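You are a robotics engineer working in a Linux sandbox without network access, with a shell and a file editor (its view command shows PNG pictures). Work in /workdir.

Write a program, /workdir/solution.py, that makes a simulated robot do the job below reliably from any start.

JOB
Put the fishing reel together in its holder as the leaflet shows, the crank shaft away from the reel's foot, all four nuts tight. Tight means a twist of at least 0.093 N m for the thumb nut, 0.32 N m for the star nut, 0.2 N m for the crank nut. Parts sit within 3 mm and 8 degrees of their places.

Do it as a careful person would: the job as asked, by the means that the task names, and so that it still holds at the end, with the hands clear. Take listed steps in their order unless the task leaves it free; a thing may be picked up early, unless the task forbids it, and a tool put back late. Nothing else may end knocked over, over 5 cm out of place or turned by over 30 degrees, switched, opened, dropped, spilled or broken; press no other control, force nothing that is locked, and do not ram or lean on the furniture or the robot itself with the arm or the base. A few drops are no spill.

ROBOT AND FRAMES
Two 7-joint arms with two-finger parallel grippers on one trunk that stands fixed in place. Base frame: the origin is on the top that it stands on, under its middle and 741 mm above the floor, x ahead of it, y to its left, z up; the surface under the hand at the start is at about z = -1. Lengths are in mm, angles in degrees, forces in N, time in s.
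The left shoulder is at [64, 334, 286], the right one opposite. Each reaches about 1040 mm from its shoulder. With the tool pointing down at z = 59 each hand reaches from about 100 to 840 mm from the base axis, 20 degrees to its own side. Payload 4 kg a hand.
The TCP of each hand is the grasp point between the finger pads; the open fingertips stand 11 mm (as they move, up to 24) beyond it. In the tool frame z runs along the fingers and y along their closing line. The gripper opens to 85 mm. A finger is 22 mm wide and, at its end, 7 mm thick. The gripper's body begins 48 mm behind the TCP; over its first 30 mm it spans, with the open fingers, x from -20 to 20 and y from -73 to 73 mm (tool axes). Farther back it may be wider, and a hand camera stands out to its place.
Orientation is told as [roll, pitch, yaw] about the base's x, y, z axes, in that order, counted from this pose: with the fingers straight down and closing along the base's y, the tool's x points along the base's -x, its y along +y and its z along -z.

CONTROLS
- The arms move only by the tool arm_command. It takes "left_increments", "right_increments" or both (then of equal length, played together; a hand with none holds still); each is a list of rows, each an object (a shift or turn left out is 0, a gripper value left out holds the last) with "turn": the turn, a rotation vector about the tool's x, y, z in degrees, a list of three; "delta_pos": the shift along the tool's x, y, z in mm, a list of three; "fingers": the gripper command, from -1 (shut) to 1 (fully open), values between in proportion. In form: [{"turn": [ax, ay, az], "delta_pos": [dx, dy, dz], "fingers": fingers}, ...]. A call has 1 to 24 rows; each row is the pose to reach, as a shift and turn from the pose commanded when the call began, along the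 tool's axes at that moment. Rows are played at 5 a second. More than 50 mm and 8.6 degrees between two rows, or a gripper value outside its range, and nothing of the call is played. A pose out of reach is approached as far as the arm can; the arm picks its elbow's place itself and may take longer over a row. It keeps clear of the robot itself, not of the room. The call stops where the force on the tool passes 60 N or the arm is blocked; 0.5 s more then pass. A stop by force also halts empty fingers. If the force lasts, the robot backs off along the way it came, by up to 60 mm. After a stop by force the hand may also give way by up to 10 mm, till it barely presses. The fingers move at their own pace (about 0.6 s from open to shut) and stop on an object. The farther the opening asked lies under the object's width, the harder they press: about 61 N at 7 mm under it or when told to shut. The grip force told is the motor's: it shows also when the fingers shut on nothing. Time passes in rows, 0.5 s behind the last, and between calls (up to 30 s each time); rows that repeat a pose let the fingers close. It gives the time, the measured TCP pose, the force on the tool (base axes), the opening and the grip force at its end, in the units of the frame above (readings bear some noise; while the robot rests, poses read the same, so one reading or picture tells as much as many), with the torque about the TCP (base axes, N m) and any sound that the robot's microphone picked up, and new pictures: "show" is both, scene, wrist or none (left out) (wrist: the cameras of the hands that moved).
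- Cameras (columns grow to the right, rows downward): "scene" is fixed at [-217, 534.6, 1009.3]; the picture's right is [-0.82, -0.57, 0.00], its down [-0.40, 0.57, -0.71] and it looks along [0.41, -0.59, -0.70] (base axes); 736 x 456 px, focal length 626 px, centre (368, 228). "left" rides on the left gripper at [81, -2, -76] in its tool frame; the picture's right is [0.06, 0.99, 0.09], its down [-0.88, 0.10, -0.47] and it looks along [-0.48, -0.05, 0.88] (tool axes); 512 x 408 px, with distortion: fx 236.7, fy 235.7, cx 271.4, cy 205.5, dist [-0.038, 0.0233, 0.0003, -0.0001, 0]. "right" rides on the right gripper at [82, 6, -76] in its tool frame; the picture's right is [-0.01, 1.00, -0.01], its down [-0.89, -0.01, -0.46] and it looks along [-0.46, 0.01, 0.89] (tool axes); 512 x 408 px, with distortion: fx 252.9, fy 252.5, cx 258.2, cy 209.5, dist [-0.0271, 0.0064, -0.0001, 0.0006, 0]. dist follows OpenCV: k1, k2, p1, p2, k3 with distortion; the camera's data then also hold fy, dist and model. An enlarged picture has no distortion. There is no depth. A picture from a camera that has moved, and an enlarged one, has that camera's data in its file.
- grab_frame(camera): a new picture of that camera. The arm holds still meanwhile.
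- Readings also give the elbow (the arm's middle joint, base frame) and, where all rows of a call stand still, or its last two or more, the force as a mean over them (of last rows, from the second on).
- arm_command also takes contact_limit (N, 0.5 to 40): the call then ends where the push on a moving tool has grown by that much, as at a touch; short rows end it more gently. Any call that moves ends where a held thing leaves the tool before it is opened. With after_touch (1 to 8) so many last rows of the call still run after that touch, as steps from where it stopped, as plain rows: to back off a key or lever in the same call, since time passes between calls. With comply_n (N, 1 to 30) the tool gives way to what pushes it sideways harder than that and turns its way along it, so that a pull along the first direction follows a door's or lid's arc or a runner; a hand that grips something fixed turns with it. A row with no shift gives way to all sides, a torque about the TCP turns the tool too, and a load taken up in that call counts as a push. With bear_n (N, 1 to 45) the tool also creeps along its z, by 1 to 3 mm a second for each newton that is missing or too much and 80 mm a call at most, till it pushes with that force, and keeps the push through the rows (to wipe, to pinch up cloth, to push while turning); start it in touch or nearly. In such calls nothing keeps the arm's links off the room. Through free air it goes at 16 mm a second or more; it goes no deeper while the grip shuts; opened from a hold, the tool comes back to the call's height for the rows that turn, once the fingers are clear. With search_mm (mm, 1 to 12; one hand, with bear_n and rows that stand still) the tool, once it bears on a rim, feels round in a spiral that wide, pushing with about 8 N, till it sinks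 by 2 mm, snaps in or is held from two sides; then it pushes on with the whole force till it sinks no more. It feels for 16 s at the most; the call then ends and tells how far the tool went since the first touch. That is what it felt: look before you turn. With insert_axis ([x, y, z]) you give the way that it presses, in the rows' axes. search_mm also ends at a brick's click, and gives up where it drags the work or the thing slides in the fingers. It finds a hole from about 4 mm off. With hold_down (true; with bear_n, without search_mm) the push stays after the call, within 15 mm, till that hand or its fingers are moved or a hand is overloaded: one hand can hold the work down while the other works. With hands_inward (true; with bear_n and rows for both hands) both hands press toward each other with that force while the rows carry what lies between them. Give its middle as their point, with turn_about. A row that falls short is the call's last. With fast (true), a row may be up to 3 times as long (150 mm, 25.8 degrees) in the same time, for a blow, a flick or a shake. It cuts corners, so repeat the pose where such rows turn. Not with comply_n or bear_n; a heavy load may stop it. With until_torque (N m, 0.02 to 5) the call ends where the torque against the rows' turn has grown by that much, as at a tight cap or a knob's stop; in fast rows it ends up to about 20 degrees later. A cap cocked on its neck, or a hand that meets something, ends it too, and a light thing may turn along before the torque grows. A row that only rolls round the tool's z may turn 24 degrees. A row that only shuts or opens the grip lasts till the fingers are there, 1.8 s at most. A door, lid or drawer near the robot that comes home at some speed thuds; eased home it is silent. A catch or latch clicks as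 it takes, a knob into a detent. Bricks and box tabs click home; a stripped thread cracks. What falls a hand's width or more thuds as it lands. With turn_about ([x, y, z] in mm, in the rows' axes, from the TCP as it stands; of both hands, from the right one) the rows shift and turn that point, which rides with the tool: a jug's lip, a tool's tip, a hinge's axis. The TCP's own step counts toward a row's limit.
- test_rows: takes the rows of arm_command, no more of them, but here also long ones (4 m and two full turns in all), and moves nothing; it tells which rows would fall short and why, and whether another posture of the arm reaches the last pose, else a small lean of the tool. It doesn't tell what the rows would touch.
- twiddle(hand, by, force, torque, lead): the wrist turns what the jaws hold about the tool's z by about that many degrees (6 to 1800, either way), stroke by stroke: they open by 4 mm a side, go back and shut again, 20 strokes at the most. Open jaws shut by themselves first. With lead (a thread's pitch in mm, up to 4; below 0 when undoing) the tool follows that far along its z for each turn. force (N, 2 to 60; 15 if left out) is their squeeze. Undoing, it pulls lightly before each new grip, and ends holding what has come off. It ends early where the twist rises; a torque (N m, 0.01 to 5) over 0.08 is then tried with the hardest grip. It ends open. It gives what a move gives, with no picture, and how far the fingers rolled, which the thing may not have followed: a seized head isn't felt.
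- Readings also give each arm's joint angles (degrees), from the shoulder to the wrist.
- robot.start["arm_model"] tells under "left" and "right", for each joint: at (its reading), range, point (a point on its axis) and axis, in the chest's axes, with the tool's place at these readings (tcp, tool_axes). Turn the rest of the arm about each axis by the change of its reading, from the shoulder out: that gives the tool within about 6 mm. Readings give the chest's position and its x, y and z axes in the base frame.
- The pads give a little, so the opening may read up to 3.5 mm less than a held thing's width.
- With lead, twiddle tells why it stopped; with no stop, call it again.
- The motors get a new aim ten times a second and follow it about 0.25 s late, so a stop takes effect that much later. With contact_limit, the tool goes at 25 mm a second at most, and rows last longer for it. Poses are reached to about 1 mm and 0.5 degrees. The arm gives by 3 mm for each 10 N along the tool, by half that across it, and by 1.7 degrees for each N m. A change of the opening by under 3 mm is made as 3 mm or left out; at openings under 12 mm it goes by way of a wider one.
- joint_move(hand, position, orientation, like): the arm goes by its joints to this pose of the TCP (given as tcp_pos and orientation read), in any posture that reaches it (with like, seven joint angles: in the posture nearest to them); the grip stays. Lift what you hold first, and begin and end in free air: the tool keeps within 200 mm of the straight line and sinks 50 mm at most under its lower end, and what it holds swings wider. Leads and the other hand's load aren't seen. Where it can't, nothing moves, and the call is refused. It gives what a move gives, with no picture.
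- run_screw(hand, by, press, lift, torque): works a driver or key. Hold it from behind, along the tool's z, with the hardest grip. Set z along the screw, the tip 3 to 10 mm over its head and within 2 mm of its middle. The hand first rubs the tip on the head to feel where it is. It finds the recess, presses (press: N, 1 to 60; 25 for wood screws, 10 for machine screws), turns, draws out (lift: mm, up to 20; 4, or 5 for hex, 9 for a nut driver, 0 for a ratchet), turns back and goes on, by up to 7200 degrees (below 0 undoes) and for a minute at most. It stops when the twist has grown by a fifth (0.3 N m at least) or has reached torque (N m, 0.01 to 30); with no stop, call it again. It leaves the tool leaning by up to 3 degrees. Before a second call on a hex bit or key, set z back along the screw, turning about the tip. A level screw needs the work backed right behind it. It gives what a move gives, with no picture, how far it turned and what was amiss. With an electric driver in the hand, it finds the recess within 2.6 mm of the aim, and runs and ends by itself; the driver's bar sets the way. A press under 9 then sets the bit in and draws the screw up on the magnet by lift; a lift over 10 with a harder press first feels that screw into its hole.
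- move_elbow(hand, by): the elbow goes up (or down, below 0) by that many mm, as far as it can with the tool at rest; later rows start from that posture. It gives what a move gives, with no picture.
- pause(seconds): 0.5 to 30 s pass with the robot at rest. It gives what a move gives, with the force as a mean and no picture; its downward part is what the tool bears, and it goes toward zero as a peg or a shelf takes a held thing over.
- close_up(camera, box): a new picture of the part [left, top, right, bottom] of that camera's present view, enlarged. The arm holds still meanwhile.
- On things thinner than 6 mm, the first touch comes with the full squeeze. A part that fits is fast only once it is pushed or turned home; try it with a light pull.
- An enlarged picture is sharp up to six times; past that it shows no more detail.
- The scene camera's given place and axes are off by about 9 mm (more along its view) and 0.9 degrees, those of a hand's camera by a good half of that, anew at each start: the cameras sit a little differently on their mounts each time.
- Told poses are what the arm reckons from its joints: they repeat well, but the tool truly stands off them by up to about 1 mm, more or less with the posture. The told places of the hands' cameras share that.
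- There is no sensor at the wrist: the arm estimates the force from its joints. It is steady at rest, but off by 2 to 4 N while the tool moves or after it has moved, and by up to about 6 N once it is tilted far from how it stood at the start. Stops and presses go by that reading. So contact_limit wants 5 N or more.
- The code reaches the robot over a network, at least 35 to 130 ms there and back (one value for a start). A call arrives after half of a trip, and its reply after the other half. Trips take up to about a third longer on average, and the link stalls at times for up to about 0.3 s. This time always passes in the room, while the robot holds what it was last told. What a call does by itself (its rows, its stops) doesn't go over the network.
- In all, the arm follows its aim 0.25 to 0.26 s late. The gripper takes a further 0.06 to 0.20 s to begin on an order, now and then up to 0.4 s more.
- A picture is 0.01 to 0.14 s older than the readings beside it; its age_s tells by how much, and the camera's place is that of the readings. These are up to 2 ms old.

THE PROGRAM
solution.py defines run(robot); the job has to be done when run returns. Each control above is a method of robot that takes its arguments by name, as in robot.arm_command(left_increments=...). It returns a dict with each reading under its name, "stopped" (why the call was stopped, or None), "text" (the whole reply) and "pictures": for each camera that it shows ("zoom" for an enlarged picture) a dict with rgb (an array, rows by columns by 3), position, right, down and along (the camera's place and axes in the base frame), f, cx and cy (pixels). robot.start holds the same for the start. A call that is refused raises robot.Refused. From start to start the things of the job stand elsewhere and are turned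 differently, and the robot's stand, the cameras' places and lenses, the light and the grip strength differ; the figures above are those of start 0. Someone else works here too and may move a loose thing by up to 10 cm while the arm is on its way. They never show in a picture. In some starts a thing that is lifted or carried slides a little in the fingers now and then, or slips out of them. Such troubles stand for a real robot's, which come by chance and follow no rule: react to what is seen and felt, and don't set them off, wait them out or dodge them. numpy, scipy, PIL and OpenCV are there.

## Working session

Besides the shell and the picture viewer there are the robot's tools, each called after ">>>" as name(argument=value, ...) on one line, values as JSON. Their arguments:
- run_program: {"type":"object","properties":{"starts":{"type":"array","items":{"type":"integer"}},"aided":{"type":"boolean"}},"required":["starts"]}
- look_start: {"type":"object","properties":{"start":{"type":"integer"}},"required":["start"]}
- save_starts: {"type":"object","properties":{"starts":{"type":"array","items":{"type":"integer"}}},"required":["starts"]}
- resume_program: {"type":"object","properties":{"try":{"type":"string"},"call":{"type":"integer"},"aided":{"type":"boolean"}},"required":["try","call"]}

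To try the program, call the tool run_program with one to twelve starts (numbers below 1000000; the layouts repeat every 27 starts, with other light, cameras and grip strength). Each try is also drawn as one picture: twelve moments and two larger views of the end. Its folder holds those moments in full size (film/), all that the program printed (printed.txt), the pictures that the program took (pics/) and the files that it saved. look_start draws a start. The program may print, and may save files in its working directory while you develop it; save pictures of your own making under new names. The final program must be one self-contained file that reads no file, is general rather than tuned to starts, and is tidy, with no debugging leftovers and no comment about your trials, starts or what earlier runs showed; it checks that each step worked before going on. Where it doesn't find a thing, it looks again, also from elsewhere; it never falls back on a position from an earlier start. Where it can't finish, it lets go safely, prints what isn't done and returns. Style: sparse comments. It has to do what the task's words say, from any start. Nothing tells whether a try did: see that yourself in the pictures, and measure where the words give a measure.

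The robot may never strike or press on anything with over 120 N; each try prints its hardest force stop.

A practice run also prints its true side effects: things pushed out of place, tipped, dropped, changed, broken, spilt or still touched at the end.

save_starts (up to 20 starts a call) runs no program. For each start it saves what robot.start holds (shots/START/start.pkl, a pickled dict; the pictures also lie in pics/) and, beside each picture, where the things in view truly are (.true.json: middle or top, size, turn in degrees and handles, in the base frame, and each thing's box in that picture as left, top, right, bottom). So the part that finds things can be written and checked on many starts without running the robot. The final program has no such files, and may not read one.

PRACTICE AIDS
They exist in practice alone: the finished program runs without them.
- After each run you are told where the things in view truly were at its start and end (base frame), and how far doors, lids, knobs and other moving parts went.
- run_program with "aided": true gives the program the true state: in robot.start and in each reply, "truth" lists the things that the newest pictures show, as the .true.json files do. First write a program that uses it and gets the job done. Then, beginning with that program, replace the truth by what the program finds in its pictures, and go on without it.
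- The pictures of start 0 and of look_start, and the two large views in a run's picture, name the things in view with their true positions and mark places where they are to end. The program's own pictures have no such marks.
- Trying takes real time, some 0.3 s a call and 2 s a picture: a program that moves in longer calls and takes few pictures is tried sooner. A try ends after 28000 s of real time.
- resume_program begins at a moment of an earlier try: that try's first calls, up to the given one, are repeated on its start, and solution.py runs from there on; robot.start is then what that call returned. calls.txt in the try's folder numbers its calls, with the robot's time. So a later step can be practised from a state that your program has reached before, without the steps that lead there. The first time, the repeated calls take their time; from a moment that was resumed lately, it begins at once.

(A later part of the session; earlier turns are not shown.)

>>> run_program(starts=[248,249,251,252,253,254,255,256,257,258])

```text
start 248: the program ran to its end; ended at 2027 s after 1398 calls; force stops 0; side effects: none; picture: runs/056_start248/film.png
truly, at the start (base frame, mm): spacer pillar middle [496.0, -284.0, 14.0], turned -152.0 degrees; spacer pillar middle [483.0, -10.0, 0.0], turned -137.0 degrees; spacer pillar middle [319.0, -120.0, 14.0], turned 53.0 degrees; line spool middle [426.0, -290.0, 29.0], turned 93.0 degrees; bridge plate middle [196.0, 74.0, 26.0], turned 96.0 degrees; small gear middle [423.0, -168.0, 0.0], turned 8.0 degrees; large gear middle [456.0, 18.0, -2.0], turned -49.0 degrees; drag collar middle [224.0, -36.0, 3.0], turned 4.0 degrees; gear cover middle [167.0, -539.0, 7.0], turned 51.0 degrees; double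 crank middle [292.0, -388.0, 9.0], turned -18.0 degrees; thumb nut middle [174.0, -224.0, 1.0], turned -34.0 degrees; thumb nut middle [447.0, -400.0, 1.0], turned -94.0 degrees; star nut middle [257.0, -449.0, 0.0], turned -154.0 degrees; crank nut middle [359.0, -444.0, 2.0], turned -128.0 degrees; leaflet middle [624.0, -193.0, 126.0], turned -84.0 degrees; fishing line carton middle [639.0, -693.0, 144.0], turned 159.0 degrees
truly, at the end (base frame, mm): spacer pillar middle [284.0, -284.0, 50.0], turned -106.0 degrees; spacer pillar middle [245.0, -245.0, 50.0], turned 60.0 degrees; spacer pillar middle [283.0, -206.0, 50.0], turned 37.0 degrees; line spool middle [284.0, -245.0, 53.0], turned -177.0 degrees; bridge plate middle [284.0, -245.0, 102.0], turned -89.0 degrees; small gear middle [284.0, -245.0, 82.0], turned 34.0 degrees; large gear middle [260.0, -245.0, 80.0], turned -5.0 degrees; drag collar middle [260.0, -245.0, 94.0], turned 64.0 degrees; gear cover middle [284.0, -245.0, 89.0], turned -89.0 degrees; double crank middle [260.0, -246.0, 131.0], turned -89.0 degrees; thumb nut middle [284.0, -284.0, 100.0], turned 94.0 degrees; thumb nut middle [283.0, -206.0, 101.0], turned 44.0 degrees; star nut middle [260.0, -245.0, 110.0], turned -178.0 degrees; crank nut middle [260.0, -246.0, 132.0], turned -70.0 degrees

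start 249: the program ran to its end; ended at 1851 s after 1223 calls; force stops 0; side effects: none; picture: runs/056_start249/film.png
truly, at the start (base frame, mm): spacer pillar middle [211.0, -49.0, 16.0], turned 142.0 degrees; spacer pillar middle [181.0, -224.0, 16.0], turned 132.0 degrees; spacer pillar middle [482.0, 120.0, 16.0], turned -33.0 degrees; line spool middle [486.0, -358.0, 31.0], turned 178.0 degrees; bridge plate middle [311.0, 122.0, 28.0], turned -144.0 degrees; small gear middle [342.0, -540.0, 2.0], turned -84.0 degrees; large gear middle [430.0, -564.0, 0.0], turned 96.0 degrees; drag collar middle [263.0, -13.0, 5.0], turned 169.0 degrees; gear cover middle [179.0, -558.0, 9.0], turned -16.0 degrees; double crank middle [198.0, -359.0, 11.0], turned -101.0 degrees; thumb nut middle [342.0, -112.0, 3.0], turned 69.0 degrees; thumb nut middle [360.0, -371.0, 3.0], turned -51.0 degrees; star nut middle [410.0, -361.0, 2.0], turned 51.0 degrees; crank nut middle [520.0, -221.0, 4.0], turned 74.0 degrees; reel frame middle [355.0, -215.0, 60.0], turned -91.0 degrees; spool block middle [376.0, 8.0, 9.0], turned -123.0 degrees
truly, at the end (base frame, mm): spacer pillar middle [311.0, -211.0, 52.0], turned 108.0 degrees; spacer pillar middle [348.0, -253.0, 52.0], turned -70.0 degrees; line spool middle [350.0, -213.0, 55.0], turned -98.0 degrees; bridge plate middle [350.0, -214.0, 104.0], turned -93.0 degrees; drag collar middle [327.0, -212.0, 96.0], turned -134.0 degrees; gear cover middle [350.0, -214.0, 91.0], turned -93.0 degrees; double crank middle [327.0, -212.0, 133.0], turned -91.0 degrees; thumb nut middle [348.0, -252.0, 102.0], turned 32.0 degrees; thumb nut middle [352.0, -174.0, 103.0], turned -82.0 degrees; star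 nut middle [326.0, -212.0, 111.0], turned 172.0 degrees; crank nut middle [326.0, -212.0, 134.0], turned 177.0 degrees
Trying anew: the right arm was held up on its way.
Trying anew: the right arm was held up on its way.

start 251: the program ran to its end; ended at 1709 s after 1105 calls; force stops 0; side effects: none; picture: runs/056_start251/film.png
truly, at the start (base frame, mm): spacer pillar middle [598.0, 98.0, 14.0], turned -134.0 degrees; spacer pillar middle [451.0, 42.0, 14.0], turned 176.0 degrees; spacer pillar middle [707.0, 407.0, 14.0], turned -19.0 degrees; line spool middle [568.0, 180.0, 29.0], turned 73.0 degrees; bridge plate middle [579.0, 456.0, 26.0], turned -46.0 degrees; small gear middle [540.0, 315.0, 0.0], turned -133.0 degrees; large gear middle [379.0, 350.0, -1.0], turned 25.0 degrees; drag collar middle [276.0, 95.0, 4.0], turned -94.0 degrees; gear cover middle [282.0, -36.0, 8.0], turned 17.0 degrees; double crank middle [429.0, -127.0, 10.0], turned 150.0 degrees; thumb nut middle [464.0, -42.0, 1.0], turned -122.0 degrees; thumb nut middle [268.0, 248.0, 1.0], turned 53.0 degrees; star nut middle [433.0, -3.0, 0.0], turned -162.0 degrees; crank nut middle [324.0, 71.0, 3.0], turned -112.0 degrees; reel frame middle [434.0, 188.0, 58.0], turned -129.0 degrees; leaflet middle [686.0, -13.0, 127.0], turned -128.0 degrees
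truly, at the end (base frame, mm): spacer pillar middle [457.0, 222.0, 50.0], turned -71.0 degrees; spacer pillar middle [401.0, 219.0, 50.0], turned -118.0 degrees; spacer pillar middle [405.0, 164.0, 50.0], turned -63.0 degrees; line spool middle [431.0, 192.0, 53.0], turned 134.0 degrees; bridge plate middle [431.0, 192.0, 102.0], turned -132.0 degrees; small gear middle [431.0, 192.0, 82.0], turned 173.0 degrees; large gear middle [414.0, 208.0, 81.0], turned -109.0 degrees; drag collar middle [414.0, 208.0, 95.0], turned -78.0 degrees; gear cover middle [431.0, 192.0, 90.0], turned -132.0 degrees; double crank middle [413.0, 208.0, 132.0], turned 48.0 degrees; thumb nut middle [457.0, 222.0, 101.0], turned -1.0 degrees; thumb nut middle [405.0, 163.0, 101.0], turned 68.0 degrees; star nut middle [413.0, 208.0, 110.0], turned -34.0 degrees; crank nut middle [413.0, 208.0, 133.0], turned 30.0 degrees; fishing line carton middle [396.0, -382.0, 34.0], turned -122.0 degrees

start 252: the program ran to its end; ended at 6103 s after 4139 calls; force stops 1, the hardest at 60 N; side effects: none; picture: runs/056_start252/film.png
truly, at the start (base frame, mm): spacer pillar middle [443.0, -89.0, 12.0], turned -162.0 degrees; spacer pillar middle [482.0, 56.0, 12.0], turned -97.0 degrees; spacer pillar middle [489.0, 239.0, 12.0], turned 121.0 degrees; line spool middle [450.0, -203.0, 27.0], turned 140.0 degrees; bridge plate middle [381.0, 344.0, 24.0], turned -16.0 degrees; large gear middle [120.0, -236.0, -3.0], turned -59.0 degrees; drag collar middle [194.0, -106.0, 2.0], turned -24.0 degrees; gear cover middle [391.0, -369.0, 6.0], turned -75.0 degrees; double crank middle [257.0, -171.0, 8.0], turned 47.0 degrees; thumb nut middle [525.0, 54.0, -1.0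], turned 83.0 degrees; thumb nut middle [261.0, 92.0, -1.0], turned 82.0 degrees; star nut middle [459.0, 9.0, -2.0], turned 88.0 degrees; crank nut middle [343.0, 96.0, 1.0], turned -64.0 degrees; leaflet middle [661.0, 64.0, 125.0], turned -80.0 degrees; fishing line carton middle [717.0, -491.0, 32.0], turned -91.0 degrees; reel frame middle [357.0, -43.0, 56.0], turned -85.0 degrees
truly, at the end (base frame, mm): spacer pillar middle [312.0, -43.0, 48.0], turned 140.0 degrees; spacer pillar middle [353.0, -81.0, 48.0], turned -125.0 degrees; spacer pillar middle [350.0, -3.0, 48.0], turned 94.0 degrees; line spool middle [352.0, -43.0, 51.0], turned -144.0 degrees; bridge plate middle [352.0, -42.0, 100.0], turned -88.0 degrees; drag collar middle [328.0, -43.0, 93.0], turned 49.0 degrees; gear cover middle [351.0, -42.0, 88.0], turned -88.0 degrees; double crank middle [460.0, -244.0, 8.0], turned -31.0 degrees; thumb nut middle [353.0, -81.0, 99.0], turned -83.0 degrees; thumb nut middle [350.0, -3.0, 99.0], turned 155.0 degrees; star nut middle [328.0, -43.0, 108.0], turned -174.0 degrees; crank nut middle [343.0, 96.0, 1.0], turned -64.0 degrees
Trying anew: the right arm was held up on its way.
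Trying anew: the fingers missed the large gear.
Trying anew: the fingers missed the large gear.
Trying anew: the fingers missed the large gear.
Trying anew: the fingers missed the crank.
Trying anew: the fingers missed the crank.
Trying anew: the fingers missed the crank.
Trying anew: the fingers missed the crank.
Trying anew: the fingers missed the crank.
Trying anew: the fingers missed the crank.
Trying anew: the fingers missed the crank.
Trying anew: the fingers missed the crank.
Trying anew: the crank could not be picked up.
Trying anew: the fingers missed the crank.
Trying anew: the fingers missed the crank.
Trying anew: the fingers missed the crank.
Trying anew: the fingers missed the crank.
Trying anew: the fingers missed the crank.
Trying anew: the fingers missed the crank.
Trying anew: the fingers missed the crank.
Trying anew: the crank could not be picked up.
Trying anew: the fingers missed the crank.
Trying anew: the fingers missed the crank.
Trying anew: the fingers missed the crank.
Trying anew: the fingers missed the crank.
Trying anew: the fingers missed the crank.
Trying anew: the fingers missed the crank.
Trying anew: the fingers missed the crank.
Trying anew: the fingers missed the crank.
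Trying anew: the crank could not be picked up.
Trying anew: the right arm was held up on its way.
Trying anew: the fingers missed the crank.
Trying anew: the fingers missed the crank.
Trying anew: the fingers missed the crank.
Trying anew: the fingers missed the crank.
Trying anew: the fingers missed the crank.
Trying anew: the crank could not be picked up.
Trying anew: the fingers missed the crank.
Trying anew: the right arm was held up on its way.
Trying anew: the fingers missed the crank.
Trying anew: the fingers missed the crank.
Trying anew: the fingers missed the crank.
Trying anew: the fingers missed the crank.
Trying anew: the fingers missed the crank.
Trying anew: the fingers missed the crank.
Trying anew: the crank could not be picked up.
Trying anew: the fingers missed the crank.
Trying anew: the fingers missed the crank.
Trying anew: the fingers missed the crank.
Trying anew: the fingers missed the crank.
Trying anew: the fingers missed the crank.
Trying anew: the fingers missed the crank.
Trying anew: the fingers missed the crank.
Stopped: the crank could not be picked up. Not fitted: crank, crank nut.

start 253: the program ran to its end; ended at 1536 s after 1072 calls; force stops 0; side effects: none; picture: runs/056_start253/film.png
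truly, at the start (base frame, mm): spacer pillar middle [371.0, -341.0, 35.0], turned -148.0 degrees; spacer pillar middle [483.0, -93.0, 19.0], turned -35.0 degrees; spacer pillar middle [549.0, -351.0, 19.0], turned 73.0 degrees; line spool middle [195.0, -146.0, 34.0], turned 86.0 degrees; bridge plate middle [210.0, 22.0, 31.0], turned 16.0 degrees; small gear middle [399.0, -541.0, 5.0], turned 145.0 degrees; large gear middle [532.0, -311.0, 4.0], turned -73.0 degrees; drag collar middle [352.0, -655.0, 9.0], turned -36.0 degrees; gear cover middle [480.0, -400.0, 13.0], turned 178.0 degrees; double crank middle [540.0, -514.0, 15.0], turned -91.0 degrees; thumb nut middle [352.0, -131.0, 6.0], turned 133.0 degrees; thumb nut middle [250.0, -197.0, 6.0], turned 105.0 degrees; star nut middle [307.0, -420.0, 5.0], turned -121.0 degrees; crank nut middle [518.0, -190.0, 8.0], turned 164.0 degrees; reel frame middle [381.0, -272.0, 63.0], turned -86.0 degrees; spool block middle [413.0, -67.0, 12.0], turned -77.0 degrees
truly, at the end (base frame, mm): spacer pillar middle [375.0, -231.0, 55.0], turned -26.0 degrees; spacer pillar middle [376.0, -310.0, 55.0], turned -50.0 degrees; spacer pillar middle [336.0, -271.0, 55.0], turned 48.0 degrees; line spool middle [375.0, -271.0, 58.0], turned 72.0 degrees; bridge plate middle [375.0, -271.0, 107.0], turned -89.0 degrees; large gear middle [351.0, -271.0, 86.0], turned -114.0 degrees; drag collar middle [351.0, -271.0, 100.0], turned 11.0 degrees; gear cover middle [375.0, -270.0, 95.0], turned -89.0 degrees; double crank middle [352.0, -272.0, 136.0], turned 92.0 degrees; thumb nut middle [376.0, -310.0, 106.0], turned -144.0 degrees; thumb nut middle [375.0, -232.0, 106.0], turned 118.0 degrees; star nut middle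 [351.0, -271.0, 115.0], turned -163.0 degrees; crank nut middle [351.0, -271.0, 137.0], turned -108.0 degrees

start 254: the program ran to its end; ended at 1972 s after 1323 calls; force stops 0; side effects: none; picture: runs/056_start254/film.png
truly, at the start (base frame, mm): spacer pillar middle [450.0, -120.0, 19.0], turned -136.0 degrees; spacer pillar middle [519.0, -338.0, 19.0], turned 104.0 degrees; spacer pillar middle [322.0, -152.0, 19.0], turned 96.0 degrees; line spool middle [620.0, -193.0, 34.0], turned 172.0 degrees; bridge plate middle [381.0, -381.0, 31.0], turned -134.0 degrees; small gear middle [381.0, -138.0, 5.0], turned -172.0 degrees; large gear middle [478.0, 18.0, 4.0], turned -164.0 degrees; drag collar middle [658.0, -364.0, 9.0], turned -59.0 degrees; gear cover middle [536.0, -521.0, 13.0], turned 51.0 degrees; double crank middle [812.0, -306.0, 15.0], turned 133.0 degrees; thumb nut middle [473.0, -447.0, 6.0], turned -22.0 degrees; thumb nut middle [298.0, -302.0, 6.0], turned 113.0 degrees; star nut middle [860.0, -435.0, 5.0], turned -74.0 degrees; crank nut middle [607.0, -386.0, 8.0], turned -111.0 degrees; reel frame middle [495.0, -231.0, 63.0], turned -41.0 degrees; leaflet middle [678.0, 43.0, 132.0], turned -40.0 degrees
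truly, at the end (base frame, mm): spacer pillar middle [462.0, -206.0, 55.0], turned -74.0 degrees; spacer pillar middle [463.0, -262.0, 55.0], turned 106.0 degrees; spacer pillar middle [519.0, -261.0, 55.0], turned 68.0 degrees; line spool middle [490.0, -234.0, 58.0], turned 115.0 degrees; bridge plate middle [490.0, -234.0, 107.0], turned -44.0 degrees; small gear middle [490.0, -234.0, 87.0], turned -129.0 degrees; large gear middle [473.0, -252.0, 86.0], turned -132.0 degrees; drag collar middle [473.0, -252.0, 99.0], turned -36.0 degrees; gear cover middle [490.0, -234.0, 94.0], turned -44.0 degrees; double crank middle [474.0, -252.0, 136.0], turned 139.0 degrees; thumb nut middle [462.0, -207.0, 106.0], turned 91.0 degrees; thumb nut middle [518.0, -260.0, 106.0], turned 2.0 degrees; star nut middle [473.0, -251.0, 115.0], turned -36.0 degrees; crank nut middle [473.0, -251.0, 137.0], turned -20.0 degrees; float carton middle [348.0, 287.0, 49.0], turned -78.0 degrees
Trying anew: the right arm was held up on its way.

start 255: the program ran to its end; ended at 1654 s after 1123 calls; force stops 0; side effects: none; picture: runs/056_start255/film.png
truly, at the start (base frame, mm): spacer pillar middle [466.0, 293.0, 11.0], turned -175.0 degrees; spacer pillar middle [408.0, 95.0, 11.0], turned 161.0 degrees; spacer pillar middle [514.0, 546.0, 11.0], turned 24.0 degrees; line spool middle [337.0, 427.0, 26.0], turned -56.0 degrees; bridge plate middle [200.0, 521.0, 23.0], turned -113.0 degrees; small gear middle [298.0, -59.0, -3.0], turned -39.0 degrees; large gear middle [515.0, 238.0, -5.0], turned 21.0 degrees; drag collar middle [520.0, 422.0, 0.0], turned -80.0 degrees; gear cover middle [191.0, -105.0, 4.0], turned 161.0 degrees; double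 crank middle [372.0, -153.0, 6.0], turned -176.0 degrees; thumb nut middle [474.0, 113.0, -2.0], turned 0.0 degrees; thumb nut middle [154.0, 384.0, -2.0], turned 101.0 degrees; star nut middle [221.0, 237.0, -3.0], turned -34.0 degrees; crank nut middle [205.0, 174.0, -1.0], turned 2.0 degrees; reel frame middle [378.0, 225.0, 55.0], turned -94.0 degrees; spool block middle [457.0, 440.0, 4.0], turned -94.0 degrees
truly, at the end (base frame, mm): spacer pillar middle [334.0, 231.0, 47.0], turned 134.0 degrees; spacer pillar middle [368.0, 188.0, 47.0], turned 155.0 degrees; spacer pillar middle [377.0, 266.0, 47.0], turned -72.0 degrees; line spool middle [372.0, 226.0, 50.0], turned -167.0 degrees; bridge plate middle [372.0, 226.0, 99.0], turned -96.0 degrees; large gear middle [348.0, 229.0, 77.0], turned 28.0 degrees; drag collar middle [348.0, 229.0, 91.0], turned -85.0 degrees; gear cover middle [372.0, 227.0, 86.0], turned -96.0 degrees; double crank middle [348.0, 229.0, 128.0], turned 87.0 degrees; thumb nut middle [377.0, 265.0, 98.0], turned 88.0 degrees; star nut middle [348.0, 229.0, 107.0], turned 9.0 degrees; crank nut middle [348.0, 229.0, 129.0], turned 76.0 degrees

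start 256: the program ran to its end; ended at 1853 s after 1278 calls; force stops 0; side effects: none; picture: runs/056_start256/film.png
truly, at the start (base frame, mm): spacer pillar middle [470.0, 285.0, 14.0], turned 53.0 degrees; spacer pillar middle [414.0, 278.0, 14.0], turned -83.0 degrees; spacer pillar middle [392.0, -127.0, 30.0], turned -40.0 degrees; line spool middle [492.0, -162.0, 29.0], turned 160.0 degrees; bridge plate middle [326.0, 236.0, 26.0], turned 6.0 degrees; small gear middle [514.0, 258.0, 0.0], turned 167.0 degrees; large gear middle [223.0, -72.0, -1.0], turned 29.0 degrees; gear cover middle [193.0, -147.0, 8.0], turned -69.0 degrees; double crank middle [375.0, -412.0, 10.0], turned 103.0 degrees; thumb nut middle [361.0, -181.0, 1.0], turned 17.0 degrees; thumb nut middle [263.0, 125.0, 1.0], turned -35.0 degrees; star nut middle [377.0, -266.0, 0.0], turned 93.0 degrees; fishing line carton middle [690.0, -515.0, 34.0], turned -68.0 degrees; leaflet middle [678.0, -25.0, 127.0], turned -90.0 degrees; reel frame middle [365.0, -58.0, 58.0], turned -89.0 degrees; spool block middle [475.0, 173.0, 7.0], turned -48.0 degrees
truly, at the end (base frame, mm): spacer pillar middle [359.0, -96.0, 50.0], turned -54.0 degrees; spacer pillar middle [321.0, -57.0, 50.0], turned -160.0 degrees; spacer pillar middle [361.0, -19.0, 50.0], turned -11.0 degrees; line spool middle [360.0, -57.0, 53.0], turned -126.0 degrees; bridge plate middle [360.0, -57.0, 102.0], turned -91.0 degrees; small gear middle [360.0, -57.0, 82.0], turned -85.0 degrees; drag collar middle [336.0, -57.0, 94.0], turned 42.0 degrees; gear cover middle [360.0, -57.0, 89.0], turned -91.0 degrees; double crank middle [337.0, -57.0, 131.0], turned -90.0 degrees; thumb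 nut middle [359.0, -96.0, 101.0], turned 76.0 degrees; thumb nut middle [361.0, -18.0, 101.0], turned 29.0 degrees; star nut middle [336.0, -57.0, 110.0], turned -153.0 degrees; crank nut middle [337.0, -57.0, 132.0], turned -67.0 degrees
Trying anew: the left arm was held up on its way.
Trying anew: the star nut did not come up.

start 257: the program ran to its end; ended at 1821 s after 1185 calls; force stops 0; side effects: none; picture: runs/056_start257/film.png
truly, at the start (base frame, mm): spacer pillar middle [336.0, 101.0, 11.0], turned -62.0 degrees; spacer pillar middle [503.0, 127.0, 11.0], turned -81.0 degrees; spacer pillar middle [461.0, 249.0, 11.0], turned -65.0 degrees; line spool middle [167.0, 244.0, 26.0], turned -114.0 degrees; bridge plate middle [377.0, 333.0, 23.0], turned 59.0 degrees; small gear middle [357.0, 121.0, -3.0], turned 49.0 degrees; large gear middle [425.0, 19.0, -5.0], turned 2.0 degrees; drag collar middle [-80.0, -84.0, 0.0], turned -131.0 degrees; gear cover middle [78.0, -125.0, 4.0], turned -143.0 degrees; double crank middle [359.0, -58.0, 6.0], turned 145.0 degrees; thumb nut middle [388.0, 39.0, -2.0], turned -139.0 degrees; thumb nut middle [74.0, 76.0, -2.0], turned 49.0 degrees; star nut middle [113.0, 178.0, -3.0], turned 29.0 degrees; crank nut middle [115.0, -246.0, -1.0], turned 73.0 degrees; reel frame middle [256.0, 47.0, 55.0], turned -135.0 degrees; leaflet middle [462.0, -216.0, 123.0], turned -133.0 degrees
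truly, at the end (base frame, mm): spacer pillar middle [228.0, 81.0, 47.0], turned -80.0 degrees; spacer pillar middle [283.0, 78.0, 47.0], turned -54.0 degrees; spacer pillar middle [225.0, 26.0, 46.0], turned -53.0 degrees; line spool middle [253.0, 52.0, 50.0], turned -76.0 degrees; bridge plate middle [254.0, 52.0, 98.0], turned -138.0 degrees; small gear middle [253.0, 52.0, 78.0], turned -70.0 degrees; large gear middle [238.0, 70.0, 77.0], turned 159.0 degrees; drag collar middle [238.0, 70.0, 91.0], turned 28.0 degrees; gear cover middle [254.0, 52.0, 86.0], turned -138.0 degrees; double crank middle [238.0, 69.0, 128.0], turned 40.0 degrees; thumb nut middle [283.0, 78.0, 98.0], turned -80.0 degrees; thumb nut middle [225.0, 26.0, 97.0], turned 35.0 degrees; star nut middle [238.0, 70.0, 106.0], turned 140.0 degrees; crank nut middle [238.0, 70.0, 129.0], turned -54.0 degrees; fishing line carton middle [138.0, -519.0, 31.0], turned -120.0 degrees

start 258: the program ran to its end; ended at 1815 s after 1277 calls; force stops 0; side effects: none; picture: runs/056_start258/film.png
truly, at the start (base frame, mm): spacer pillar middle [460.0, -320.0, 32.0], turned 12.0 degrees; spacer pillar middle [159.0, -152.0, 18.0], turned -91.0 degrees; spacer pillar middle [191.0, -269.0, 18.0], turned -129.0 degrees; line spool middle [497.0, -60.0, 33.0], turned 23.0 degrees; bridge plate middle [267.0, -7.0, 30.0], turned -111.0 degrees; small gear middle [248.0, -463.0, 4.0], turned -43.0 degrees; large gear middle [85.0, -20.0, 2.0], turned 142.0 degrees; drag collar middle [312.0, -202.0, 7.0], turned 45.0 degrees; gear cover middle [157.0, -629.0, 11.0], turned -75.0 degrees; double crank middle [374.0, -683.0, 13.0], turned 108.0 degrees; thumb nut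 middle [458.0, -319.0, 5.0], turned 138.0 degrees; thumb nut middle [470.0, -230.0, 5.0], turned 82.0 degrees; star nut middle [208.0, -220.0, 4.0], turned -73.0 degrees; crank nut middle [441.0, -251.0, 6.0], turned 13.0 degrees; spool block middle [383.0, -97.0, 11.0], turned -90.0 degrees; float carton middle [586.0, 149.0, 48.0], turned -79.0 degrees
truly, at the end (base frame, mm): spacer pillar middle [295.0, -369.0, 53.0], turned -35.0 degrees; spacer pillar middle [257.0, -328.0, 54.0], turned 124.0 degrees; line spool middle [296.0, -330.0, 57.0], turned -175.0 degrees; bridge plate middle [296.0, -330.0, 105.0], turned -93.0 degrees; drag collar middle [272.0, -329.0, 98.0], turned 177.0 degrees; gear cover middle [296.0, -331.0, 93.0], turned -92.0 degrees; double crank middle [272.0, -329.0, 135.0], turned -93.0 degrees; thumb nut middle [294.0, -369.0, 104.0], turned -157.0 degrees; thumb nut middle [299.0, -291.0, 105.0], turned 131.0 degrees; star nut middle [272.0, -329.0, 113.0], turned -51.0 degrees; crank nut middle [272.0, -329.0, 136.0], turned 83.0 degrees
Trying anew: the large gear has moved.
```

```bash
cd /workdir; cd runs/056_start252; ls; ls pics | wc -l; wc calls.txt; sed -n 1,5p calls.txt | cut -c1-300; grep -n -i "stop\|force" calls.txt | cut -c1-260 | head -20
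```

```text
calls.txt
film
film.png
pics
printed.txt
solution.py
2062
  4138  16552 101594 calls.txt
1 0.1 s grab_frame
2 0.1 s grab_frame
3 1.9 s arm_command
4 1.9 s close_up
5 2.0 s close_up
```

View /workdir/runs/056_start252/film.png

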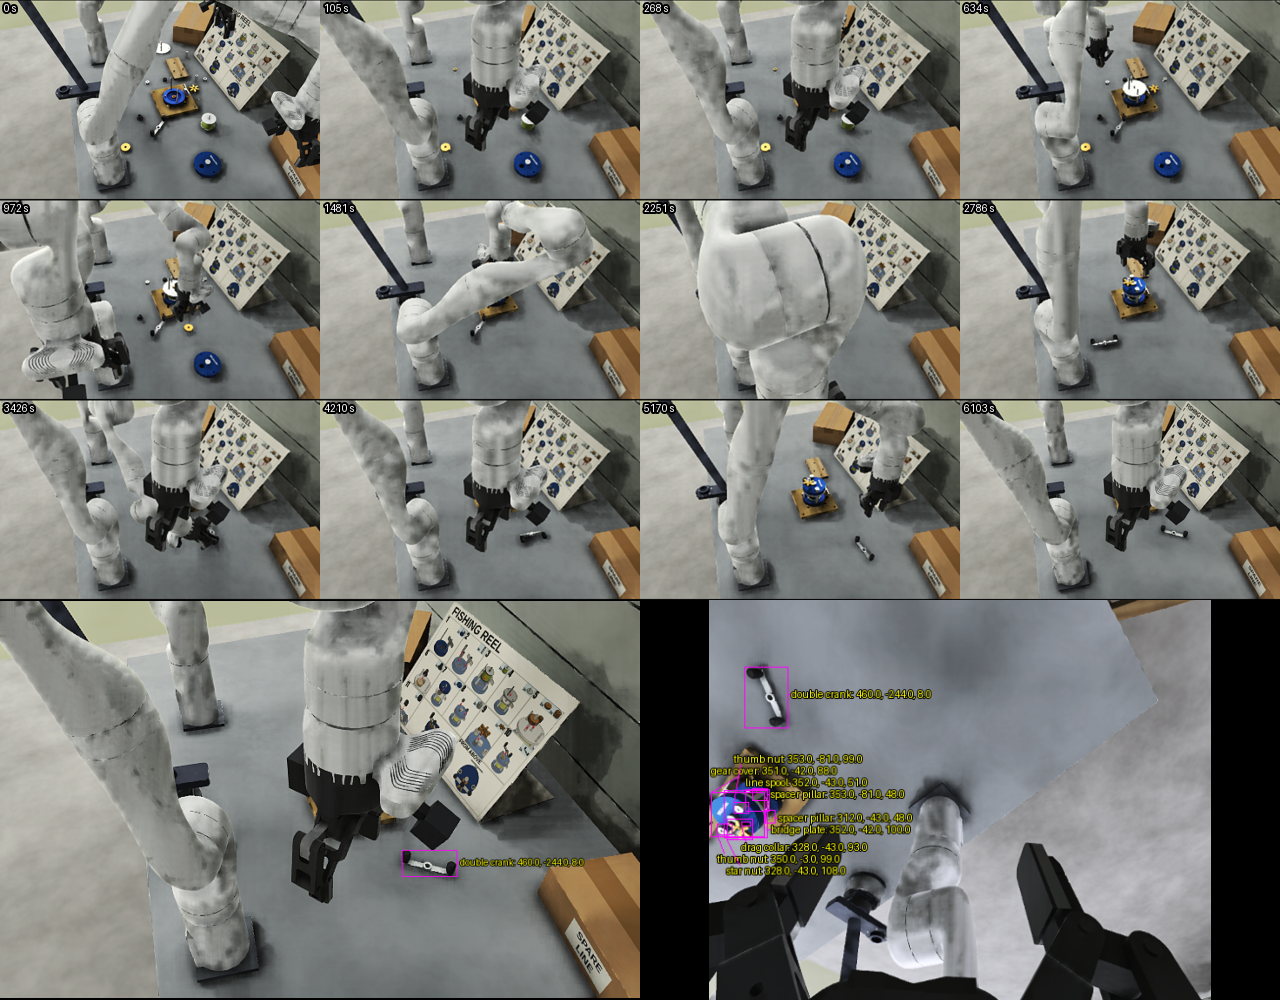

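```bash
cd /workdir; cat src/e_arm.py; grep -n "CRANK =" -A12 src/c_parts.py; grep -n "LARGE_GEAR =" -A6 src/c_parts.py; grep -n "class Hold" -A22 src/c_parts.py; cat tmp/sheet.py
```

```text
from d_vision import *  #DEV


# ---------------------------------------------------------------- the arms

UPPER_ARM, FOREARM, HAND = 421, 314, 309
OPEN = 85
STROKE = 120
MARGIN = 0.035
GRIPPER = Shape().box(-58, 108, -75, 75, -165, 24)


class Trouble(Exception):
    """A step did not work."""


def tip(width):
    """How far the fingertips stand beyond the TCP at this opening."""
    return np.sqrt(57.15 ** 2 - (width / 2 - 5.5) ** 2) - 32.9


def finger_boxes(width):
    end, near = tip(width), width / 2
    finger = ((11, 0, 6.6, -37.4, 0), (8, 6, 14, -45, -6), (19, 0, 31, -60, -39), (19, 0, min(44, 73 - near), -72, -55))
    return [(-x, x, *sorted((side * (near + y0), side * (near + y1))), end + z0, end + z1)
            for x, y0, y1, z0, z1 in finger for side in (1, -1)] + [(-20, 20, -73, 73, -100, -48)]


@lru_cache(maxsize=64)
def finger_shape(width):
    s = Shape()
    for box in finger_boxes(width):
        s.box(*box, edges=False)
    return s


@lru_cache(maxsize=64)
def hand_balls(width):
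    """The hand as balls in the tool's frame."""
    balls = [(0, 0, z, 40) for z in range(-135, -HAND, -35)] + [(0, 0, -HAND, 50)]
    for box in finger_boxes(width) + [(-56, -30, -17, 17, -121, -77), (33, 78, -46, 46, -164, -139)]:
        spans = np.reshape(box, (3, 2))
        r = np.diff(spans).min() / 2
        inner = [np.linspace(a + r, b - r, int((b - a - 2 * r) / (1.7 * r) + 1.9)) for a, b in spans]
        balls += [*product(*inner, [r]), *product(*spans, [0])]
    return np.array(balls)


def link(a, b, radius):
    return Body(Shape().solid(radius, -radius, norm(b - a) + radius), pose(a, swing(Z, unit(b - a + 0.01))))


def between(A, B, step):
    """The way from A to B, in rows that the arm takes."""
    move = change(A, B)
    rolls = norm(move[:3]) + norm(np.cross(move[3:], A[:3, 2])) < 1e-4
    count = int(max(norm(move[:3]) / step, norm(move[3:]) / (23.8 if rolls else 8.4))) + 1
    return [nudge(A, move * k / count) for k in range(1, count)] + [B]


class Arm:
    def __init__(self, robot, name):
        self.robot, self.name = robot, name
        self.side = 1 if name == "left" else -1
        start = robot.start
        self.shoulder = start["chest position"] + start["arm_model"][name]["point"][0] * FLAT
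        self.read(start)
        self.aim = self.T
        self.lens = robot.grab_frame(camera=name)["pictures"][name]
        self.mount = inv(self.T) @ camera_pose(self.lens)
        self.correction = np.eye(4)
        self.grey = np.median(self.lens["rgb"][:250], axis=(0, 1))
        self.load = self.load_seen = self.grasp = None
        self.sag = 0

    def read(self, reply):
        turn = Rotation.from_euler("xyz", reply[self.name + "_orientation"], degrees=True)
        self.T = pose(reply[self.name + "_tcp_pos"], turn.as_rotvec(degrees=True)) @ DOWN
        self.force = np.array(reply[self.name + "_wrist_force"])  #LOG
        self.twist = reply[self.name + "_torque"][2]
        self.elbow = np.array(reply[self.name + "_elbow"])
        self.joints = np.array(reply[self.name + "_joint angles"])
        self.width = reply[self.name + "_width"]
        self.stopped = reply["stopped"]
        note_reply(self, reply)  #LOG
        return reply

    def wrist(self, T):
        return T[:3, 3] - HAND * T[:3, 2] - self.shoulder

    def posture(self, T):
        """The joint angles at T with the elbow straight up."""
        wrist = self.wrist(T)
        span, azimuth = norm(wrist), bearing(wrist)
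        bend = np.arccos(np.clip((span ** 2 - UPPER_ARM ** 2 - FOREARM ** 2) / (2 * UPPER_ARM * FOREARM), -1, 1))
        lean, bend = np.degrees([np.arccos(wrist[2] / span) - np.arcsin(FOREARM * np.sin(bend) / span), bend])
        rest = (rz(azimuth) @ ry(lean + bend)).T @ T
        return np.array([-self.side * azimuth, lean, 0, bend, self.side * bearing(rest[:, 2]), slant(rest),
                         -self.side * bearing(rest[2])])

    def raised_elbow(self, T):
        lean = np.radians(self.posture(T)[1])
        return UPPER_ARM * (np.sin(lean) * unit(self.wrist(T) * FLAT) + np.cos(lean) * Z)

    def strain(self, T):
        """How near the joints come to their ends at T, from 0 (nowhere) to 1 (out of reach) and more."""
        ends = abs(self.posture(T)[[0, 4, 5, 6]] - [0, 0, 64, 0]) / [160, 100, 50, 165]
        return max(*ends, abs(norm(self.wrist(T)) - 491) / 240)

    def reach(self, T, joints):
        """Goes to T by the joints; False if the robot will not."""
        angles = Rotation.from_matrix((T @ DOWN)[:3, :3]).as_euler("xyz", degrees=True)
        before = self.joints, _STATE['t']  #LOG
        try:
            self.read(self.robot.joint_move(hand=self.name, position=T[:3, 3].tolist(), orientation=angles.tolist(),
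                                            like=joints.tolist()))
        except self.robot.Refused:
            log('      REFUSED', self.name, self.joints, joints, T[:3, 3])  #LOG
            return False
        log('      hop', self.name, abs(self.joints - before[0]).max(), _STATE['t'] - before[1], abs(self.joints - joints).max(), norm(change(T, self.T)))  #LOG
        self.aim = self.T
        return True

    def straighten(self):
        """Raises the elbow, which swings out as the tool turns, in steps that leave the tool where it is."""
        T = self.aim
        for remaining in range(int(abs(self.joints[2]) / 28), 0, -1):
            if not self.reach(T, self.joints + (self.posture(T) - self.joints) / (remaining + 0.2)) or self.stopped:
                return

    def hop(self, poses):
        """As many of the poses as lie on one straight move of the joints."""
        joints = (np.array([self.posture(T) for T in poses]) - self.posture(self.aim)) * [1, 1, 1, 1, 1, 0.7, 0.25]
        for count in range(2, len(poses) + 1):
            direction = unit(joints[count - 1])
            if norm(joints[:count] - np.outer(joints[:count] @ direction, direction), axis=1).max() > 0.8:
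                return poses[:count - 1]
        return poses

    def holds(self):
        return bool(self.load) and self.width > self.grasp.hold.width - 4.5

    def coordinates(self, T):
        """Azimuth and radius of the wrist, height of the TCP, and the tool's lean and yaw against the arm."""
        wrist = self.wrist(T)
        local = rz(-bearing(wrist)) @ T
        lean = swing(-Z, local[:3, 2])
        yaw = wrap(bearing((pose(turn=-lean) @ local)[:, 0]))
        return np.r_[bearing(wrist), norm(wrist[:2]), T[2, 3], lean, yaw]

    def placed(self, c):
        """The pose with these coordinates, its radius kept within reach."""
        T = rz(c[0]) @ pose(turn=c[3:6]) @ rz(c[6] + 180) @ DOWN
        rise = c[2] - HAND * T[2, 2] - self.shoulder[2]
        radius = np.clip(c[1], *np.sqrt((np.array([258, 724]) ** 2 - rise ** 2).clip(0)))
        T[:3, 3] = self.shoulder + radius * heading(c[0]) + rise * Z + HAND * T[:3, 2]
        return T

    def path(self, stops, step):
        poses = []
        for a, b in zip(stops, stops[1:]):
            probe = [self.placed(c) for c in np.linspace(a, b, 9)]
            moves = np.array([change(A, B) for A, B in zip(probe, probe[1:])])
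            count = 8 * max(norm(moves[:, :3], axis=1).max() / step, norm(moves[:, 3:], axis=1).max() / 8.2)
            poses += [self.placed(c) for c in np.linspace(a, b, int(count + 0.99) + 1)[1:]]
        return poses

    def balls(self, poses, width, load=None, margin=MARGIN):
        """The arm, its hand and the load at each of the poses, with a margin that grows away from the fingertips."""
        hand = np.vstack([hand_balls(width), [*apply(self.mount @ self.correction, -16 * Z), 22]])
        hand[:, 3] += margin * (14 + tip(width) - hand[:, 2])
        if load:
            hand = np.vstack([hand, np.insert(apply(load.T, load.shape.skin), 3, 0, axis=1)])
        balls = []
        for T in poses:
            elbow = self.raised_elbow(T)
            limbs = self.shoulder + np.r_[np.linspace(self.wrist(T), elbow, 6)[1:], np.linspace(elbow / 2, elbow, 4)]
            balls += [np.c_[apply(T, hand[:, :3]), hand[:, 3]], np.insert(limbs, 3, 56, axis=1)]
        return np.vstack(balls)

    def links(self, T=None):
        """The arm as bodies, as it stands or as it would stand at T."""
        T, elbow = (self.T, self.elbow) if T is None else (T, self.shoulder + self.raised_elbow(T))
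        wrist, palm = apply(T, -HAND * Z), apply(T, -110 * Z)
        return [link(self.shoulder, elbow, 62), link(elbow, wrist, 58), link(wrist, palm, 48), Body(GRIPPER, T)]

    def play(self, poses, width=None, step=48, **options):
        """Goes through the poses; False if the arm was stopped or fell short."""
        poses = [T for A, B in zip([self.aim] + poses, poses) for T in between(A, B, step)]
        for i in range(0, len(poses), 24):
            rows = []
            for T in poses[i:i + 24]:
                move = inv(self.aim) @ T
                rows.append({"delta_pos": move[:3, 3].tolist(), "turn": turn_of(move).tolist()})
                if width is not None:
                    rows[-1]["fingers"] = float(np.clip(2 * width / OPEN - 1, -1, 1))
            reply = self.read(self.robot.arm_command(**{self.name + "_increments": rows}, **options))
            if self.stopped or "out of reach" in reply["text"]:
                self.aim = self.T
                return False
            self.aim = T
        return True

    def line(self, goal, step=12, width=None, rest=False, **options):
        arrived = self.play((1 + 2 * rest) * [goal], width, step, **options)
        if arrived and rest:
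            self.aim = nudge(self.aim, 0.4 * change(self.aim, self.T))
        return arrived

    def roll(self, angle, step=23.5, **options):
        count = int(abs(angle) / step) + 1
        return self.play([self.aim @ rz(angle * (k + 1) / count) for k in range(count)], **options)

    def feel(self, goal, step):
        """Goes toward the goal till the tool touches something; True if it did."""
        return not self.line(goal, step, contact_limit=8)

    def rise(self, height):
        return self.line(up(height) @ self.aim, 10, rest=True)

    def work_in(self):
        """Feels round with a light push, so that the load sinks home, and eases off again."""
        self.play(2 * [self.aim], bear_n=8, search_mm=2)
        self.rise(2)
        self.aim = self.T

    def grip(self, width):
        self.play(2 * [self.aim], width)

    def camera(self, T):
        return T @ self.mount @ self.correction

    def pixels(self, T, points):
        local = apply(inv(self.camera(T)), points)
        return [self.lens["cx"], self.lens["cy"]] + self.lens["f"] * local[..., :2] / np.maximum(local[..., 2:], 20)

    def enlarge(self, u=0, v=0, half=np.inf):
        rows, columns = self.lens["rgb"].shape[:2]
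        half = int(np.clip(half, rows / 12, rows / 2))
        wide = int(half * columns / rows)
        u, v = int(np.clip(u, wide, columns - wide)), int(np.clip(v, half, rows - half))
        reply = self.robot.close_up(camera=self.name, box=[u - wide, v - half, u + wide, v + half])
        view = View(reply["pictures"]["zoom"], self.correction, self.grey)
        view.arm, view.tool = self, view.told @ inv(self.mount)
        view.screens.append(Body(finger_shape(self.width), view.tool))
        return view

    def look(self, point, radius):
        depth = max(apply(inv(self.camera(self.T)), point)[2], 20)
        return self.enlarge(*self.pixels(self.T, point), self.lens["f"] * radius / depth)
170:CRANK = Kind("crank", crank_shape(), "black", [Hold(18, 1.8, 8, spin_step=180), Hold(17, 15, 28, (43, 0)),
171-                                               Hold(17, 15, 28, (-43, 0))], 180, rests=[91.5])
172-CRANK_NUT = Kind("crank nut", cap_shape(), "black", [Hold(20, 3, 13)], rests=[90, 180], stages=[90],
173-                 mirror=7)
174-CRANK.spots = np.array([(-43., 0, 24), (43, 0, 24)])
175-PLATE.spots[:, 2], SPOOL.spots[:, 2], PILLAR.spots[::2, 2] = 5, 50, 37
176-
177-
178-class Thing(Body):
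179-    def __init__(self, kind, T, score=1):
180-        super().__init__(kind.shape, T)
181-        self.kind, self.score, self.certain = kind, score, False
182-
161:LARGE_GEAR = Kind("large gear", gear_shape(29, 16, 18.02, 1.2, 9, 4.27), "brown", [Hold(33, 2, 9)], 360 / 29,
162-                  rests=[90], stages=[45], reversible=True, sketch=(Shape().tube(17.2, 0, 9, bore=4.3), 0))
163-COLLAR = Kind("drag collar", Shape().tube(13, 0, 3, chamfer=0.55).tube(7.5, 2, 19, bore=4.5, chamfer=1), "black",
164-              [Hold(15, 6, 19), Hold(26, 0, 3)], rests=[109, 180], stages=[30, 109])
165-COVER = Kind("gear cover", cover_shape(), "blue", [Hold(20, 19.5, 27)], 360,
166-             sketch=(Shape().tube(47, 0, 18).tube(10, 17, 27), 0))
167-THUMB_NUT = Kind("thumb nut", thumb_nut_shape(), "grey", [Hold(18, 4.5, 14)], rests=[90], reversible=True)
97:class Hold:
98-    """A stretch of a part, from z0 to z1 along the upright line through axle, that the pads can pinch.
99-    With a span, they meet it that far to either side of the line."""
100-
101-    def __init__(self, width, z0, z1, axle=(0, 0), spin_step=15, span=0):
102-        self.width, self.z0, self.z1, self.axle = width, z0, z1, axle
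103-        self.middle, self.spins = pose((*axle, (z0 + z1) / 2)), range(0, 360, spin_step)
104-        self.contacts = np.c_[np.resize([span, -span], 24), np.zeros(24), np.linspace(z0, z1, 24)]
105-
106-    def lowest(self, tilt):
107-        """How low the middle of a tilted fingertip's end may go."""
108-        return self.z0 + 11 * abs(np.sin(np.radians(tilt)))
109-
110-
111-class Kind:
112-    """A sort of part, fitted by the first of its holds. It looks the same after a turn by period (0: after
113-    any turn), and like sketch from afar. It can come to lie tipped about its x axis by any of the angles
114-    in rests, and is righted by putting it down at ever smaller angles out of stages. Turned over
115-    about the height mirror it looks much the same, and if it is reversible it is the same."""
116-
117-    def __init__(self, name, shape, colour=None, holds=(), period=0, rests=(), stages=(), reversible=False, mirror=0,
118-                 sketch=None):
119-        self.name, self.shape, self.colour, self.holds = name, shape, colour, holds
import numpy as np,cv2
def sheet(ims,fn,cols=4,size=(512,408)):
    ims=[cv2.resize(i,size,interpolation=cv2.INTER_AREA) if i.shape[1::-1]!=size else i for i in ims]
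    while len(ims)%cols: ims.append(ims[0]*0)
    cv2.imwrite(fn,np.vstack([np.hstack(ims[i:i+cols]) for i in range(0,len(ims),cols)])[...,::-1])
```

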